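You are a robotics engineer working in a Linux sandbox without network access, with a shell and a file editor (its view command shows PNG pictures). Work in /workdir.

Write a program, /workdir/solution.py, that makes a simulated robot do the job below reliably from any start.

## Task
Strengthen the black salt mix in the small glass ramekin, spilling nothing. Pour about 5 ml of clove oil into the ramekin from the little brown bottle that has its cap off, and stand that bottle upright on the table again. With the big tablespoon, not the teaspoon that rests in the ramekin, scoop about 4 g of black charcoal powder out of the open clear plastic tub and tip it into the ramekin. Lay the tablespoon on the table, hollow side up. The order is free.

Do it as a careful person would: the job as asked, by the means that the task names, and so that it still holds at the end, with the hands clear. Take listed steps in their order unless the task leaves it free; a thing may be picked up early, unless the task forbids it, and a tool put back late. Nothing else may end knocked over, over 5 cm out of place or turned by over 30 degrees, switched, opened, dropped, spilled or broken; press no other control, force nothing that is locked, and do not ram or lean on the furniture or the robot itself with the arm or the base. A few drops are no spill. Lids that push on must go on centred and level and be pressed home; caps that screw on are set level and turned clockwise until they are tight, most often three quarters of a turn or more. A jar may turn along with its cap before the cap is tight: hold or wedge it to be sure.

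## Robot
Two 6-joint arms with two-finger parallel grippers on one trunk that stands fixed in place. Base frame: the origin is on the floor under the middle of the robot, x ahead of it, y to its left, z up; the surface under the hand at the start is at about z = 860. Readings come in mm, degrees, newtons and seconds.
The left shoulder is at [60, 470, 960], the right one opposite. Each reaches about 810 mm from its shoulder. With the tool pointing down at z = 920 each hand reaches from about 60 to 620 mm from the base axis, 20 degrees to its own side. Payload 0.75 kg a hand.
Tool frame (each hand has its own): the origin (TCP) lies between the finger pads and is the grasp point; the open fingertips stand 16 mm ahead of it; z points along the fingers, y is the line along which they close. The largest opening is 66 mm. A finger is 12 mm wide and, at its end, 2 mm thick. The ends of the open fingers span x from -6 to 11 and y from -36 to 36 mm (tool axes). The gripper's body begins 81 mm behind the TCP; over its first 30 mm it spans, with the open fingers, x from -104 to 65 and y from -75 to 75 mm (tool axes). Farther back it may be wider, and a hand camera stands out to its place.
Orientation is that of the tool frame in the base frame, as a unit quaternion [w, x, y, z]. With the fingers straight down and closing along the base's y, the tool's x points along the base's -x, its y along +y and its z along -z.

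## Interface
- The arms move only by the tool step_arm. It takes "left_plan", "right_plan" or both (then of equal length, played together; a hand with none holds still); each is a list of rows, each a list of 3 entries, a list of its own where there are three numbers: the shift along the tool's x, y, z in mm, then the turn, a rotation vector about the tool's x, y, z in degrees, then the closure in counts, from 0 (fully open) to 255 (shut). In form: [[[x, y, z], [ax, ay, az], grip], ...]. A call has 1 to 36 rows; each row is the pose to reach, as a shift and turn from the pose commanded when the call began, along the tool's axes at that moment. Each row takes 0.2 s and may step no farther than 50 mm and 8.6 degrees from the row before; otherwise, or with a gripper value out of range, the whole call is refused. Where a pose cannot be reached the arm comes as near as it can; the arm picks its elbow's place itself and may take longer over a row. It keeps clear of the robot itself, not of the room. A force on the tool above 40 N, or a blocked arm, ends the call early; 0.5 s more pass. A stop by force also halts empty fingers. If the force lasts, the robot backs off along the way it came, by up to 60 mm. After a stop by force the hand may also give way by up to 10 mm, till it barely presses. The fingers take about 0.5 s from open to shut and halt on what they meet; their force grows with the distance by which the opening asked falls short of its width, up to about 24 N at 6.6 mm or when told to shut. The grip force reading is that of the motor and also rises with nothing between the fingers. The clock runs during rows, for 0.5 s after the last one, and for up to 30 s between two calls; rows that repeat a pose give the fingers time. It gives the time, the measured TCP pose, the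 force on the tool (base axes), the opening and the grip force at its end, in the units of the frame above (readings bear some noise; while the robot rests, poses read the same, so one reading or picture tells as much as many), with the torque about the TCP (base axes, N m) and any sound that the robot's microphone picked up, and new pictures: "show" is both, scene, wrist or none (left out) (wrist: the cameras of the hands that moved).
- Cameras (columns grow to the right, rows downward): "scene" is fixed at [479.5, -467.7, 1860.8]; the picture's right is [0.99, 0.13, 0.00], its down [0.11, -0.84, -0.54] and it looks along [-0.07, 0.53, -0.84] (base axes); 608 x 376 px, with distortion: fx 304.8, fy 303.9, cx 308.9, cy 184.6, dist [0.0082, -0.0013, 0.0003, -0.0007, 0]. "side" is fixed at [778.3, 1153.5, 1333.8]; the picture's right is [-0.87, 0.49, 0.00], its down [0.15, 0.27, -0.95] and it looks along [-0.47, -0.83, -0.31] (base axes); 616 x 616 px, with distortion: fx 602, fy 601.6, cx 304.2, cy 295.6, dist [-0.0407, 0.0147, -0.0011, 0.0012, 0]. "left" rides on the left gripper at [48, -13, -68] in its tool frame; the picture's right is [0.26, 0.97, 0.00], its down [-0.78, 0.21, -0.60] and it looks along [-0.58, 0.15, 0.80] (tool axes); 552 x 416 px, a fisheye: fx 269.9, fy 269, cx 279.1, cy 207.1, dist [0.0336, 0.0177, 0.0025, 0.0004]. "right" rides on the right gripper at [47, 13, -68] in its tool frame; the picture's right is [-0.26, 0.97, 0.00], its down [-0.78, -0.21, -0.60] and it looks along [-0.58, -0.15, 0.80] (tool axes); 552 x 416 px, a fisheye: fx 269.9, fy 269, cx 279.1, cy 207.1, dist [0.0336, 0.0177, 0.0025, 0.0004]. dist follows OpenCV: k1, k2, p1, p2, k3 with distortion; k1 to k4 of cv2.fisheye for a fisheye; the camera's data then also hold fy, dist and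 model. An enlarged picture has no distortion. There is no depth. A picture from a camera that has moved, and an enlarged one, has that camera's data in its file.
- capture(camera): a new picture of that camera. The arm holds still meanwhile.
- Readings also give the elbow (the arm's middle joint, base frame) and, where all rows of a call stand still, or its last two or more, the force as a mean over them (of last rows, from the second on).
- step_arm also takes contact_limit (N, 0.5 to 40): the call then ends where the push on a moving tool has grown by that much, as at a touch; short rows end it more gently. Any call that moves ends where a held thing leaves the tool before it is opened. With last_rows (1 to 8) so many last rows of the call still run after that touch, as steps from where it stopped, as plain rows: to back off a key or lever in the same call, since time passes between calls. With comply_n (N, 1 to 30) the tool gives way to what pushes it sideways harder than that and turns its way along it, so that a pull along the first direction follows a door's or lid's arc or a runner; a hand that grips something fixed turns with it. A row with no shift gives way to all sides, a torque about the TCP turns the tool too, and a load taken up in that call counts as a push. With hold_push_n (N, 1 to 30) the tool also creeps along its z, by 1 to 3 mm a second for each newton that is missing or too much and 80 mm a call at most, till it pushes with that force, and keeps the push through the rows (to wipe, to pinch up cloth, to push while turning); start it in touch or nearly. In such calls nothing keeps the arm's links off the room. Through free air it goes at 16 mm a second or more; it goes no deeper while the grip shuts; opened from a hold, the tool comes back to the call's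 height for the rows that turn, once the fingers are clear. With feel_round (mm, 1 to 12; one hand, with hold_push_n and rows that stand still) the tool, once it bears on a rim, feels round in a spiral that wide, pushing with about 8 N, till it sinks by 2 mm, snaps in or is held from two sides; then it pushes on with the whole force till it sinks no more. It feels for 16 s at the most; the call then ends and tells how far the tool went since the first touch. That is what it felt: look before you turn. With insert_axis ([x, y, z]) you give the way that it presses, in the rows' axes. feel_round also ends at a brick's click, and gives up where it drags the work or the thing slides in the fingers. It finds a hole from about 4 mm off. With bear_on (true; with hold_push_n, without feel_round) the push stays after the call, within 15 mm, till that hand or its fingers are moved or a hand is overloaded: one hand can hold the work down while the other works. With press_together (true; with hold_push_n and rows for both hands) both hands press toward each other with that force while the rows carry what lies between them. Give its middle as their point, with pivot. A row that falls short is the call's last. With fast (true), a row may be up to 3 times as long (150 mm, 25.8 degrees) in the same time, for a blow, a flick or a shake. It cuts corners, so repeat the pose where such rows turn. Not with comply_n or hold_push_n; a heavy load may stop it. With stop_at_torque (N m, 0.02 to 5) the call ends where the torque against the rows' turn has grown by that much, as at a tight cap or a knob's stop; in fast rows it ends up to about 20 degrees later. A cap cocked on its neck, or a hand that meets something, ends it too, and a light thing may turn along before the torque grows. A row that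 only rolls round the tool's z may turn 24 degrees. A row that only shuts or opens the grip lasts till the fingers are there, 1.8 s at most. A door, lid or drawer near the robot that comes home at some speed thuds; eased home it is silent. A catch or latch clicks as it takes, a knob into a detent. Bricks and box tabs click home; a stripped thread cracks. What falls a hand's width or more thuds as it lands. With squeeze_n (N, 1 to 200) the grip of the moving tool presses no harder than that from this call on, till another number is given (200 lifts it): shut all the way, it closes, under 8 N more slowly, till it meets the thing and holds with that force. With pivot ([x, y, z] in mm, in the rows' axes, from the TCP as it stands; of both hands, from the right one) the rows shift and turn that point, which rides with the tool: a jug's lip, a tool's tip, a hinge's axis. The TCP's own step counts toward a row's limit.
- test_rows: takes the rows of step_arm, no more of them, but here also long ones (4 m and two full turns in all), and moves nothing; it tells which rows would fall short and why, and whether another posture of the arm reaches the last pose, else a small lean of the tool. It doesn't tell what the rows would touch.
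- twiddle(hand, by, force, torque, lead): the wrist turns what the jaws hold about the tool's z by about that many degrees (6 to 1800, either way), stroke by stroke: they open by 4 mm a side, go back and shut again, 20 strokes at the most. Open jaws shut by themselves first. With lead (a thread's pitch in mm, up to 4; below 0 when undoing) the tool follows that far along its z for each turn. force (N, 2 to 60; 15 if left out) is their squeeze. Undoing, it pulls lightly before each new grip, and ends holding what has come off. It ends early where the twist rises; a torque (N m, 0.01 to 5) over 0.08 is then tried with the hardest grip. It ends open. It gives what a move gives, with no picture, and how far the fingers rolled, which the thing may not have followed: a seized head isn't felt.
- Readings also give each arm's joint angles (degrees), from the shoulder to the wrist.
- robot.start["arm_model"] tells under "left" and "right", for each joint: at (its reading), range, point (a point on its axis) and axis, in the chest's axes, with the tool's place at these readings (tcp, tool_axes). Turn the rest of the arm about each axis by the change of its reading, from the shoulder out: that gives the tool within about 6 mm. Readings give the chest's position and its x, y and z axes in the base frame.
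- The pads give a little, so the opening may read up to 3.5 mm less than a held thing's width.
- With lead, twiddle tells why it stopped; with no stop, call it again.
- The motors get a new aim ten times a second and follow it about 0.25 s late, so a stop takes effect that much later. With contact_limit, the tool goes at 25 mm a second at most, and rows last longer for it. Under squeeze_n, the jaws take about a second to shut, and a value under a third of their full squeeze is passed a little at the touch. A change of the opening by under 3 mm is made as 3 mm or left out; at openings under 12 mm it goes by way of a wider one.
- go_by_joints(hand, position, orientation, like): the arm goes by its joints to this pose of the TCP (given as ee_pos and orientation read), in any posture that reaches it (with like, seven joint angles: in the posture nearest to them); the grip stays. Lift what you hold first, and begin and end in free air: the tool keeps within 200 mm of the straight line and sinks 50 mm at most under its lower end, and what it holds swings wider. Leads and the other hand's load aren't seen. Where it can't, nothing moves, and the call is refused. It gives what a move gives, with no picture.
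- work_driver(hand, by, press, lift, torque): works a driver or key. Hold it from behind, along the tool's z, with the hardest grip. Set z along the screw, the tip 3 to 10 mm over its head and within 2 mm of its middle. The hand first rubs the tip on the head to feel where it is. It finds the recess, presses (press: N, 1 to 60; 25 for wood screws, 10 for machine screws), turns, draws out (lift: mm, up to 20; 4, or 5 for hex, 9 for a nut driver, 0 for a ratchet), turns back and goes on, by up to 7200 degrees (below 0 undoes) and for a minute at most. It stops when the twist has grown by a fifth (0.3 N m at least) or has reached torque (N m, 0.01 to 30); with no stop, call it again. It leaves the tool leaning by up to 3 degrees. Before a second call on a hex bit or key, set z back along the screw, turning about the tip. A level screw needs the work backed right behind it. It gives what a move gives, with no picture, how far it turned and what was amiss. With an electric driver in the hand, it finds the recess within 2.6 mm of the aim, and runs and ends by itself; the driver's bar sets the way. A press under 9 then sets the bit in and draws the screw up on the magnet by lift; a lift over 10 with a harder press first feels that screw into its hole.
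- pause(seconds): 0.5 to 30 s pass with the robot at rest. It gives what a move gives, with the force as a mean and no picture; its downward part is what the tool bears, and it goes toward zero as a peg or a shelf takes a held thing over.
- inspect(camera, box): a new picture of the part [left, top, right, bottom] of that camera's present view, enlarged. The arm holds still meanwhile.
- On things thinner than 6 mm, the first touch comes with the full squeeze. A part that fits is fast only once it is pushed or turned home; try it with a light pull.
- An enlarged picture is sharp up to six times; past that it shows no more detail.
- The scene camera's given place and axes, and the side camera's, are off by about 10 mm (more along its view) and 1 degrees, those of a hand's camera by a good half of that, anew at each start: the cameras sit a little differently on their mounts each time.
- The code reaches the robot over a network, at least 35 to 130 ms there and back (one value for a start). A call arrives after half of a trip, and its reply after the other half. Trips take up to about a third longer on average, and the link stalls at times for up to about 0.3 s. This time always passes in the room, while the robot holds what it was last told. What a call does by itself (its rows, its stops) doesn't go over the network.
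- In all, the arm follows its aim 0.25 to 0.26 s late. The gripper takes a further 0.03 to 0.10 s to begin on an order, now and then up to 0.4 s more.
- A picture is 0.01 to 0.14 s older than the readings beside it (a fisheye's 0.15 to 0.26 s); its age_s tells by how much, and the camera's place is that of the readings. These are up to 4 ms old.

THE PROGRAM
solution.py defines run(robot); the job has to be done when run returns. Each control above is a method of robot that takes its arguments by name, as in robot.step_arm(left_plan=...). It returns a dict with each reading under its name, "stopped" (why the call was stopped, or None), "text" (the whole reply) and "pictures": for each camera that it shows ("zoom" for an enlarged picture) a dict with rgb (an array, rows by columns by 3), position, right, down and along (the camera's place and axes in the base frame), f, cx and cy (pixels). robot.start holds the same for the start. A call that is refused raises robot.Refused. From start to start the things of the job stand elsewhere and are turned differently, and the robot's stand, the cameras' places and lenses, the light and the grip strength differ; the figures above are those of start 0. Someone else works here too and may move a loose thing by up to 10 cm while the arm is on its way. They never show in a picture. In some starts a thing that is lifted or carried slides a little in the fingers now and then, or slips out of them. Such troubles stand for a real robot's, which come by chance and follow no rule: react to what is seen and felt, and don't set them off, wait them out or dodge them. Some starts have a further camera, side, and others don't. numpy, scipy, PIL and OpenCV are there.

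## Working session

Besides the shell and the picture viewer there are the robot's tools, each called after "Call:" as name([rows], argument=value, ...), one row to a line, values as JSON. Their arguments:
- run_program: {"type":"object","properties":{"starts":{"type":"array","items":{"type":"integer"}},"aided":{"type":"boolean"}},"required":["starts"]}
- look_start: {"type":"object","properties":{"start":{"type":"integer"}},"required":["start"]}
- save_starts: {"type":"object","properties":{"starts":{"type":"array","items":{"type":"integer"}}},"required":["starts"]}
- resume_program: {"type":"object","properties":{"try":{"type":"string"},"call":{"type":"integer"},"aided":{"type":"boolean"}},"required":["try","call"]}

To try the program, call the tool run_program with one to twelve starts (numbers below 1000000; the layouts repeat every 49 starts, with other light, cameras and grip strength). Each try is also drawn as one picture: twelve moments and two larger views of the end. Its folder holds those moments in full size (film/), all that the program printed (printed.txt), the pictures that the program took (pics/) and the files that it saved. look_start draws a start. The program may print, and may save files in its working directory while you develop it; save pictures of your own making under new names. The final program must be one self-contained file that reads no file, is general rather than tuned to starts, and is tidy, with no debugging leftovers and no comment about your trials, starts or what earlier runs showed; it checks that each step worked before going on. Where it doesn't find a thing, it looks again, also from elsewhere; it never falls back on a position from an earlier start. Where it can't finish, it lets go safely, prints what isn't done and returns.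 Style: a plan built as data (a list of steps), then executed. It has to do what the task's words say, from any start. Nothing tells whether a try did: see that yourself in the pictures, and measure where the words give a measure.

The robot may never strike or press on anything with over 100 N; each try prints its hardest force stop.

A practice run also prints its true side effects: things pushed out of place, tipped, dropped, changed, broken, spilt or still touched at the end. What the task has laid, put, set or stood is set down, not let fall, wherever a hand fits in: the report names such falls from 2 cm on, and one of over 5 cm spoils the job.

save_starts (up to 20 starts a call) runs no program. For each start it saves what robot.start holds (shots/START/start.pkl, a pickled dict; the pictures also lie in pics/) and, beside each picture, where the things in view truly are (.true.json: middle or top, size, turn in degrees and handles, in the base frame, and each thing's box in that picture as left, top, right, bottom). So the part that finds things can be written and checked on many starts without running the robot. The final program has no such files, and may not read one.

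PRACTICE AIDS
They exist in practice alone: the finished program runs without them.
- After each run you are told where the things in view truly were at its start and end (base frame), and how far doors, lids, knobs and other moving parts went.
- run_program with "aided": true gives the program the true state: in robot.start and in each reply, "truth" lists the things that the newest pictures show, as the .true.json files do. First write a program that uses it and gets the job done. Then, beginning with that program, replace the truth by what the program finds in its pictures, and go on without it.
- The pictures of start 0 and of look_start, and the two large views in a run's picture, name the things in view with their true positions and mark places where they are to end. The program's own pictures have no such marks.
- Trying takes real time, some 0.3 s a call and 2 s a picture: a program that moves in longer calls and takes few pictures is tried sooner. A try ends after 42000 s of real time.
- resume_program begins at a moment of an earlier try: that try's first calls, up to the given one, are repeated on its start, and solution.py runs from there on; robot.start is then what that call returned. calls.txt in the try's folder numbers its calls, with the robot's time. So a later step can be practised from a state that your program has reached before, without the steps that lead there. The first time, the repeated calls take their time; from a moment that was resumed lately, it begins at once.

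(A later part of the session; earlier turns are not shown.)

Call:
run_program(starts=[15,22,25,34,12,4,6,16,30,13,11,3])

```text
start 15: the program ran to its end; ended at 474 s after 419 calls; force stops 0; side effects: none; picture: runs/023_start15/film.png
truly, at the start (base frame, mm): clove oil bottle middle [400.0, 454.0, 890.0], turned 125.0 degrees; glass ramekin middle [450.0, 192.0, 879.0], turned -90.0 degrees; oak table top [662.0, -236.0, 860.0], turned -89.0 degrees; tablespoon middle [320.0, -125.0, 869.0], turned 73.0 degrees; charcoal tub middle [579.0, 46.0, 902.0], turned -46.0 degrees; teaspoon middle [462.0, 228.0, 897.0], turned -106.0 degrees
truly, at the end (base frame, mm): clove oil bottle middle [401.0, 449.0, 890.0], turned 127.0 degrees; glass ramekin middle [450.0, 192.0, 879.0], turned -90.0 degrees; oak table top [662.0, -236.0, 860.0], turned -89.0 degrees; tablespoon middle [329.0, -181.0, 869.0], turned 74.0 degrees; charcoal tub middle [578.0, 44.0, 902.0], turned -46.0 degrees; teaspoon middle [462.0, 228.0, 897.0], turned -106.0 degrees
truly, parts that move: cauldron handle turns from 0 (shut) to 207 (open) degrees: -0 at the start, -0 to -0 on the way, -0 at the end; grinder head turns from 0 (shut) to 360 (open) degrees: 0 at the start, 0 to 0 on the way, 0 at the end
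Could not take the tablespoon: the spoon is not where it should be
Could not take the tablespoon: the right arm stopped: stopped in row 25 (right hand): the held thing left the tool; the commanded pose is now the measured one
Could not take the tablespoon: the right arm stopped: stopped in row 23 (right hand): the held thing left the tool; the commanded pose is now the measured one
Could not take the tablespoon: the right arm stopped: stopped in row 26 (right hand): the held thing left the tool; the commanded pose is now the measured one
Done, with about 3.4 g of charcoal.

start 22: the program ran to its end; ended at 358 s after 278 calls; force stops 0; side effects: none; picture: runs/023_start22/film.png
truly, at the start (base frame, mm): clove oil bottle middle [588.0, 282.0, 890.0], turned -119.0 degrees; glass ramekin middle [446.0, 100.0, 879.0], turned -90.0 degrees; oak table top [762.0, -186.0, 860.0], turned -89.0 degrees; tablespoon middle [464.0, -137.0, 869.0], turned -9.0 degrees; charcoal tub middle [574.0, 14.0, 902.0], turned 17.0 degrees; teaspoon middle [458.0, 136.0, 897.0], turned -106.0 degrees
truly, at the end (base frame, mm): clove oil bottle middle [589.0, 282.0, 890.0], turned -121.0 degrees; glass ramekin middle [446.0, 100.0, 879.0], turned -90.0 degrees; oak table top [762.0, -186.0, 860.0], turned -89.0 degrees; tablespoon middle [466.0, -138.0, 869.0], turned -10.0 degrees; charcoal tub middle [572.0, 13.0, 902.0], turned 18.0 degrees
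truly, parts that move: cauldron handle turns from 0 (shut) to 207 (open) degrees: -0 at the start, -0 to -0 on the way, -0 at the end; grinder head turns from 0 (shut) to 360 (open) degrees: 0 at the start, 0 to 0 on the way, 0 at the end
Done, with about 4.0 g of charcoal.

start 25: the program ran to its end; ended at 278 s after 291 calls; force stops 0; side effects: oil clove tipped; spilled 3 ml or g; oil clove was dropped, not set down; something was spilt; picture: runs/023_start25/film.png
truly, at the start (base frame, mm): clove oil bottle middle [593.0, 327.0, 890.0], turned 64.0 degrees; glass ramekin middle [500.0, 248.0, 879.0], turned -90.0 degrees; oak table top [712.0, -136.0, 860.0], turned -89.0 degrees; tablespoon middle [405.0, -106.0, 869.0], turned -141.0 degrees; charcoal tub middle [636.0, 155.0, 902.0], turned 78.0 degrees; teaspoon middle [512.0, 284.0, 897.0], turned -106.0 degrees
truly, at the end (base frame, mm): clove oil bottle middle [568.0, 366.0, 872.0], turned 44.0 degrees; glass ramekin middle [500.0, 248.0, 879.0], turned -90.0 degrees; oak table top [712.0, -136.0, 860.0], turned -89.0 degrees; tablespoon middle [418.0, -97.0, 869.0], turned -141.0 degrees; charcoal tub middle [636.0, 155.0, 902.0], turned 78.0 degrees; teaspoon middle [512.0, 284.0, 897.0], turned -106.0 degrees
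truly, parts that move: cauldron handle turns from 0 (shut) to 207 (open) degrees: -0 at the start, -0 to -0 on the way, -0 at the end; grinder head turns from 0 (shut) to 360 (open) degrees: 0 at the start, 0 to 0 on the way, 0 at the end
Could not take the open bottle: the bottle is not between the fingers
Could not find the things: not to be found: bottle
Could not find the things: not to be found: bottle
Could not find the things: not to be found: bottle
Could not take the tablespoon: the right arm stopped: stopped in row 9 (right hand): the held thing left the tool; the commanded pose is now the measured one
Not done: finding all the things; pouring the clove oil; standing the bottle on the table; scooping the charcoal; tipping the charcoal in; laying the tablespoon on the table

start 34: the program ran to its end; ended at 203 s after 167 calls; force stops 6, the hardest at 40 N; side effects: oil clove tipped; teaspoon was pushed out of place; oil clove was dropped, not set down; something was spilt; picture: runs/023_start34/film.png
truly, at the start (base frame, mm): clove oil bottle middle [613.0, 177.0, 890.0], turned 59.0 degrees; glass ramekin middle [527.0, 0.0, 879.0], turned -90.0 degrees; oak table top [712.0, -286.0, 860.0], turned -89.0 degrees; tablespoon middle [495.0, -364.0, 869.0], turned 31.0 degrees; charcoal tub middle [660.0, -189.0, 902.0], turned 121.0 degrees; teaspoon middle [539.0, 36.0, 897.0], turned -106.0 degrees
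truly, at the end (base frame, mm): clove oil bottle middle [527.0, 100.0, 872.0], turned -40.0 degrees; glass ramekin middle [527.0, 0.0, 879.0], turned -90.0 degrees; oak table top [712.0, -286.0, 860.0], turned -89.0 degrees; tablespoon middle [495.0, -364.0, 869.0], turned 31.0 degrees; charcoal tub middle [660.0, -189.0, 902.0], turned 121.0 degrees
truly, parts that move: cauldron handle turns from 0 (shut) to 207 (open) degrees: -0 at the start, -0 to -0 on the way, -0 at the end; grinder head turns from 0 (shut) to 360 (open) degrees: 0 at the start, 0 to 0 on the way, 0 at the end
Could not pour the clove oil: the left arm stopped: stopped in row 4 (left hand): the force on the tool passed its limit at 40 N (the readings are from after the stop); the commanded pose is now the measured one
Could not stand the bottle on the table: the left arm stopped: stopped in row 6 (left hand): the force on the tool passed its limit at 40 N (the readings are from after the stop); the commanded pose is now the measured one
Could not stand the bottle on the table: the left arm stopped: stopped in row 4 (left hand): the force on the tool passed its limit at 40 N (the readings are from after the stop); the commanded pose is now the measured one
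Could not stand the bottle on the table: the left arm stopped: stopped in row 4 (left hand): the force on the tool passed its limit at 40 N (the readings are from after the stop); the commanded pose is now the measured one
Could not stand the bottle on the table: the left arm stopped: stopped in row 5 (left hand): the force on the tool passed its limit at 40 N (the readings are from after the stop); the commanded pose is now the measured one
Not done: finding all the things; standing the bottle on the table; scooping the charcoal; tipping the charcoal in

start 12: the program ran to its end; ended at 343 s after 278 calls; force stops 0; side effects: none; picture: runs/023_start12/film.png
truly, at the start (base frame, mm): clove oil bottle middle [487.0, 357.0, 890.0], turned -103.0 degrees; glass ramekin middle [550.0, 136.0, 879.0], turned -90.0 degrees; oak table top [762.0, -236.0, 860.0], turned -89.0 degrees; tablespoon middle [538.0, -295.0, 869.0], turned 119.0 degrees; charcoal tub middle [614.0, 17.0, 902.0], turned 94.0 degrees; teaspoon middle [562.0, 172.0, 897.0], turned -106.0 degrees
truly, at the end (base frame, mm): clove oil bottle middle [488.0, 357.0, 890.0], turned -103.0 degrees; glass ramekin middle [550.0, 136.0, 879.0], turned -90.0 degrees; oak table top [762.0, -236.0, 860.0], turned -89.0 degrees; tablespoon middle [518.0, -277.0, 869.0], turned 101.0 degrees; charcoal tub middle [614.0, 16.0, 902.0], turned 94.0 degrees
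truly, parts that move: cauldron handle turns from 0 (shut) to 207 (open) degrees: -0 at the start, -0 to -0 on the way, -0 at the end; grinder head turns from 0 (shut) to 360 (open) degrees: 0 at the start, 0 to 0 on the way, 0 at the end
Done, with about 4.5 g of charcoal.

start 4: the program ran to its end; ended at 457 s after 341 calls; force stops 0; side effects: none; picture: runs/023_start4/film.png
truly, at the start (base frame, mm): clove oil bottle middle [460.0, 289.0, 890.0], turned -14.0 degrees; glass ramekin middle [500.0, 2.0, 879.0], turned -90.0 degrees; oak table top [712.0, -436.0, 860.0], turned -89.0 degrees; tablespoon middle [408.0, -308.0, 869.0], turned -128.0 degrees; charcoal tub middle [355.0, -122.0, 902.0], turned 60.0 degrees; teaspoon middle [512.0, 38.0, 897.0], turned -106.0 degrees
truly, at the end (base frame, mm): clove oil bottle middle [461.0, 290.0, 890.0], turned -18.0 degrees; glass ramekin middle [500.0, 2.0, 879.0], turned -90.0 degrees; oak table top [712.0, -436.0, 860.0], turned -89.0 degrees; tablespoon middle [442.0, -314.0, 869.0], turned -80.0 degrees; charcoal tub middle [352.0, -121.0, 902.0], turned 61.0 degrees
truly, parts that move: cauldron handle turns from 0 (shut) to 207 (open) degrees: -0 at the start, -0 to -0 on the way, -0 at the end
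Done, with about 4.3 g of charcoal.

start 6: the program ran to its end; ended at 474 s after 390 calls; force stops 0; side effects: none; picture: runs/023_start6/film.png
truly, at the start (base frame, mm): clove oil bottle middle [326.0, 324.0, 890.0], turned 22.0 degrees; glass ramekin middle [386.0, 50.0, 879.0], turned -90.0 degrees; oak table top [662.0, -236.0, 860.0], turned -89.0 degrees; tablespoon middle [485.0, -223.0, 869.0], turned 160.0 degrees; charcoal tub middle [294.0, -123.0, 902.0], turned 144.0 degrees; teaspoon middle [398.0, 86.0, 897.0], turned -106.0 degrees
truly, at the end (base frame, mm): clove oil bottle middle [327.0, 325.0, 890.0], turned 22.0 degrees; glass ramekin middle [386.0, 50.0, 879.0], turned -90.0 degrees; oak table top [662.0, -236.0, 860.0], turned -89.0 degrees; tablespoon middle [475.0, -243.0, 869.0], turned 120.0 degrees; charcoal tub middle [295.0, -125.0, 902.0], turned 145.0 degrees
truly, parts that move: cauldron handle turns from 0 (shut) to 207 (open) degrees: -0 at the start, -0 to -0 on the way, -0 at the end; grinder head turns from 0 (shut) to 360 (open) degrees: 0 at the start, 0 to 0 on the way, 0 at the end
Done, with about 3.8 g of charcoal.

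start 16: the program ran to its end; ended at 418 s after 360 calls; force stops 0; side effects: none; picture: runs/023_start16/film.png
truly, at the start (base frame, mm): clove oil bottle middle [504.0, 225.0, 890.0], turned -7.0 degrees; glass ramekin middle [550.0, -14.0, 879.0], turned -90.0 degrees; oak table top [762.0, -386.0, 860.0], turned -89.0 degrees; tablespoon middle [593.0, -375.0, 869.0], turned -120.0 degrees; charcoal tub middle [679.0, -178.0, 902.0], turned -66.0 degrees; teaspoon middle [562.0, 22.0, 897.0], turned -106.0 degrees
truly, at the end (base frame, mm): clove oil bottle middle [504.0, 223.0, 890.0], turned -7.0 degrees; glass ramekin middle [550.0, -14.0, 879.0], turned -90.0 degrees; oak table top [762.0, -386.0, 860.0], turned -89.0 degrees; tablespoon middle [478.0, -402.0, 869.0], turned -81.0 degrees; charcoal tub middle [677.0, -178.0, 902.0], turned -66.0 degrees
truly, parts that move: cauldron handle turns from 0 (shut) to 207 (open) degrees: -0 at the start, -0 to -0 on the way, -0 at the end; grinder head turns from 0 (shut) to 360 (open) degrees: 0 at the start, 0 to 0 on the way, 0 at the end
Could not take the tablespoon: the spoon is not where it should be
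Could not take the tablespoon: the right arm stopped: stopped in row 22 (right hand): the held thing left the tool; the commanded pose is now the measured one
Could not take the tablespoon: the right arm stopped: stopped in row 26 (right hand): the held thing left the tool; the commanded pose is now the measured one
Done, with about 4.1 g of charcoal.

start 30: the program ran to its end; ended at 325 s after 267 calls; force stops 0; side effects: none; picture: runs/023_start30/film.png
truly, at the start (base frame, mm): clove oil bottle middle [432.0, 184.0, 890.0], turned -4.0 degrees; glass ramekin middle [500.0, -62.0, 879.0], turned -90.0 degrees; oak table top [712.0, -536.0, 860.0], turned -89.0 degrees; tablespoon middle [628.0, -317.0, 869.0], turned 81.0 degrees; charcoal tub middle [452.0, -223.0, 902.0], turned 102.0 degrees; teaspoon middle [512.0, -26.0, 897.0], turned -106.0 degrees
truly, at the end (base frame, mm): clove oil bottle middle [434.0, 184.0, 890.0], turned -2.0 degrees; glass ramekin middle [500.0, -62.0, 879.0], turned -90.0 degrees; oak table top [712.0, -536.0, 860.0], turned -89.0 degrees; tablespoon middle [600.0, -322.0, 869.0], turned 80.0 degrees; charcoal tub middle [452.0, -223.0, 902.0], turned 102.0 degrees
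truly, parts that move: cauldron handle turns from 0 (shut) to 207 (open) degrees: -0 at the start, -0 to -0 on the way, -0 at the end; grinder head turns from 0 (shut) to 360 (open) degrees: 0 at the start, 0 to 0 on the way, 0 at the end
Done, with about 3.6 g of charcoal.

start 13: the program ran to its end; ended at 598 s after 558 calls; force stops 0; side effects: tablespoon tipped; tablespoon was dropped, not set down; something was spilt; picture: runs/023_start13/film.png
truly, at the start (base frame, mm): clove oil bottle middle [614.0, 172.0, 890.0], turned 132.0 degrees; glass ramekin middle [500.0, 129.0, 879.0], turned -90.0 degrees; oak table top [712.0, -286.0, 860.0], turned -89.0 degrees; tablespoon middle [526.0, -162.0, 869.0], turned 141.0 degrees; charcoal tub middle [523.0, 14.0, 902.0], turned 84.0 degrees; teaspoon middle [512.0, 165.0, 897.0], turned -106.0 degrees
truly, at the end (base frame, mm): clove oil bottle middle [613.0, 192.0, 890.0], turned 131.0 degrees; glass ramekin middle [500.0, 129.0, 879.0], turned -90.0 degrees; oak table top [712.0, -286.0, 860.0], turned -89.0 degrees; tablespoon middle [791.0, -36.0, 870.0], turned 48.0 degrees; charcoal tub middle [520.0, 8.0, 902.0], turned 83.0 degrees; salt drum lid middle [796.0, -186.0, 996.0], turned -102.0 degrees; teaspoon middle [513.0, 165.0, 897.0], turned -105.0 degrees; salt drum middle [796.0, -186.0, 928.0], turned -102.0 degrees
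truly, parts that move: cauldron handle turns from 0 (shut) to 207 (open) degrees: -0 at the start, -0 to -0 on the way, -0 at the end; grinder head turns from 0 (shut) to 360 (open) degrees: 0 at the start, 0 to 0 on the way, 0 at the end
Could not take the tablespoon: the right arm stopped: stopped in row 2 (right hand): the held thing left the tool; the commanded pose is now the measured one
Could not take the tablespoon: the right arm stopped: stopped in row 21 (right hand): the held thing left the tool; the commanded pose is now the measured one
Could not take the tablespoon: the right arm stopped: stopped in row 21 (right hand): the held thing left the tool; the commanded pose is now the measured one
Could not take the tablespoon: the right arm stopped: stopped in row 22 (right hand): the held thing left the tool; the commanded pose is now the measured one
Could not take the tablespoon: the right arm stopped: stopped in row 21 (right hand): the held thing left the tool; the commanded pose is now the measured one
Could not take the tablespoon: the right arm stopped: stopped in row 21 (right hand): the held thing left the tool; the commanded pose is now the measured one
Could not tip the charcoal into the ramekin: row 1 steps farther than a row can; nothing moved
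Could not tip the charcoal into the ramekin: row 1 steps farther than a row can; nothing moved
Could not tip the charcoal into the ramekin: row 1 steps farther than a row can; nothing moved
Could not tip the charcoal into the ramekin: row 1 steps farther than a row can; nothing moved
Could not lay the tablespoon on the table: row 1 steps farther than a row can; nothing moved
Could not lay the tablespoon on the table: row 1 steps farther than a row can; nothing moved
Could not lay the tablespoon on the table: row 1 steps farther than a row can; nothing moved
Could not lay the tablespoon on the table: row 1 steps farther than a row can; nothing moved
Could not lay the tablespoon on the table: row 1 steps farther than a row can; nothing moved
Could not clear the hands: row 1 steps farther than a row can; nothing moved
Not done: finding all the things; scooping the charcoal; tipping the charcoal in; laying the tablespoon on the table

start 11: the program ran to its end; ended at 411 s after 323 calls; force stops 0; side effects: none; picture: runs/023_start11/film.png
truly, at the start (base frame, mm): clove oil bottle middle [652.0, 440.0, 890.0], turned 9.0 degrees; glass ramekin middle [550.0, 274.0, 879.0], turned -90.0 degrees; oak table top [762.0, -186.0, 860.0], turned -89.0 degrees; tablespoon middle [508.0, -163.0, 869.0], turned -8.0 degrees; charcoal tub middle [542.0, 3.0, 902.0], turned -23.0 degrees
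truly, at the end (base frame, mm): clove oil bottle middle [650.0, 439.0, 890.0], turned 5.0 degrees; glass ramekin middle [550.0, 274.0, 879.0], turned -90.0 degrees; oak table top [762.0, -186.0, 860.0], turned -89.0 degrees; tablespoon middle [481.0, -74.0, 869.0], turned -40.0 degrees; charcoal tub middle [541.0, 4.0, 902.0], turned -22.0 degrees; teaspoon middle [563.0, 310.0, 897.0], turned -106.0 degrees
truly, parts that move: cauldron handle turns from 0 (shut) to 207 (open) degrees: -0 at the start, -0 to -0 on the way, -0 at the end; grinder head turns from 0 (shut) to 360 (open) degrees: 0 at the start, 0 to 0 on the way, 0 at the end
Done, with about 3.4 g of charcoal.

start 3: the program ran to its end; ended at 560 s after 694 calls; force stops 0; side effects: tablespoon is still touched; tablespoon was dropped, not set down; picture: runs/023_start3/film.png
truly, at the start (base frame, mm): clove oil bottle middle [430.0, 266.0, 890.0], turned 28.0 degrees; glass ramekin middle [339.0, 50.0, 879.0], turned -90.0 degrees; oak table top [662.0, -236.0, 860.0], turned -89.0 degrees; tablespoon middle [253.0, -359.0, 869.0], turned 105.0 degrees; charcoal tub middle [408.0, -199.0, 902.0], turned -146.0 degrees; teaspoon middle [351.0, 86.0, 897.0], turned -106.0 degrees; cauldron handle middle [705.0, -338.0, 993.0], turned to -0.0 degrees (shut 0.0, open 207.0); salt drum lid middle [746.0, -136.0, 996.0], turned -102.0 degrees
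truly, at the end (base frame, mm): clove oil bottle middle [429.0, 264.0, 890.0], turned 35.0 degrees; glass ramekin middle [339.0, 50.0, 879.0], turned -90.0 degrees; oak table top [662.0, -236.0, 860.0], turned -89.0 degrees; tablespoon middle [230.0, -449.0, 858.0], turned 139.0 degrees; charcoal tub middle [408.0, -199.0, 902.0], turned -146.0 degrees
truly, parts that move: cauldron handle turns from 0 (shut) to 207 (open) degrees: -0 at the start, -0 to -0 on the way, -0 at the end; grinder head turns from 0 (shut) to 360 (open) degrees: 0 at the start, 0 to 0 on the way, 0 at the end
Could not take the tablespoon: the right arm stopped: stopped in row 9 (right hand): the held thing left the tool; the commanded pose is now the measured one
Could not find the things: not to be found: spoon
Could not take the tablespoon out of the tub: the right arm has no free way there
Could not take the tablespoon: the spoon is not where it should be
Could not take the tablespoon: not to be found: spoon
Could not take the tablespoon: the spoon is not where it should be
Could not take the tablespoon: not to be found: spoon
Could not take the tablespoon: the spoon is not where it should be
Could not take the tablespoon: the spoon is not where it should be
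Could not take the tablespoon: not to be found: spoon
Not done: scooping the charcoal; tipping the charcoal in; laying the tablespoon on the table
```

```bash
cd /workdir; wc -l src/*.py; ls runs | tail -20
```

```text
  224 src/a_geom.py
  238 src/b_arm.py
  174 src/c_calib.py
   48 src/d_shapes.py
  254 src/e_vision.py
  187 src/f_plan.py
  163 src/g_moves.py
  168 src/h_eyes.py
  402 src/i_job.py
   68 src/z_run.py
 1926 total
022_start17
022_start2
022_start22
022_start25
022_start30
022_start34
022_start4
022_start6
023_start11
023_start12
023_start13
023_start15
023_start16
023_start22
023_start25
023_start3
023_start30
023_start34
023_start4
023_start6
```

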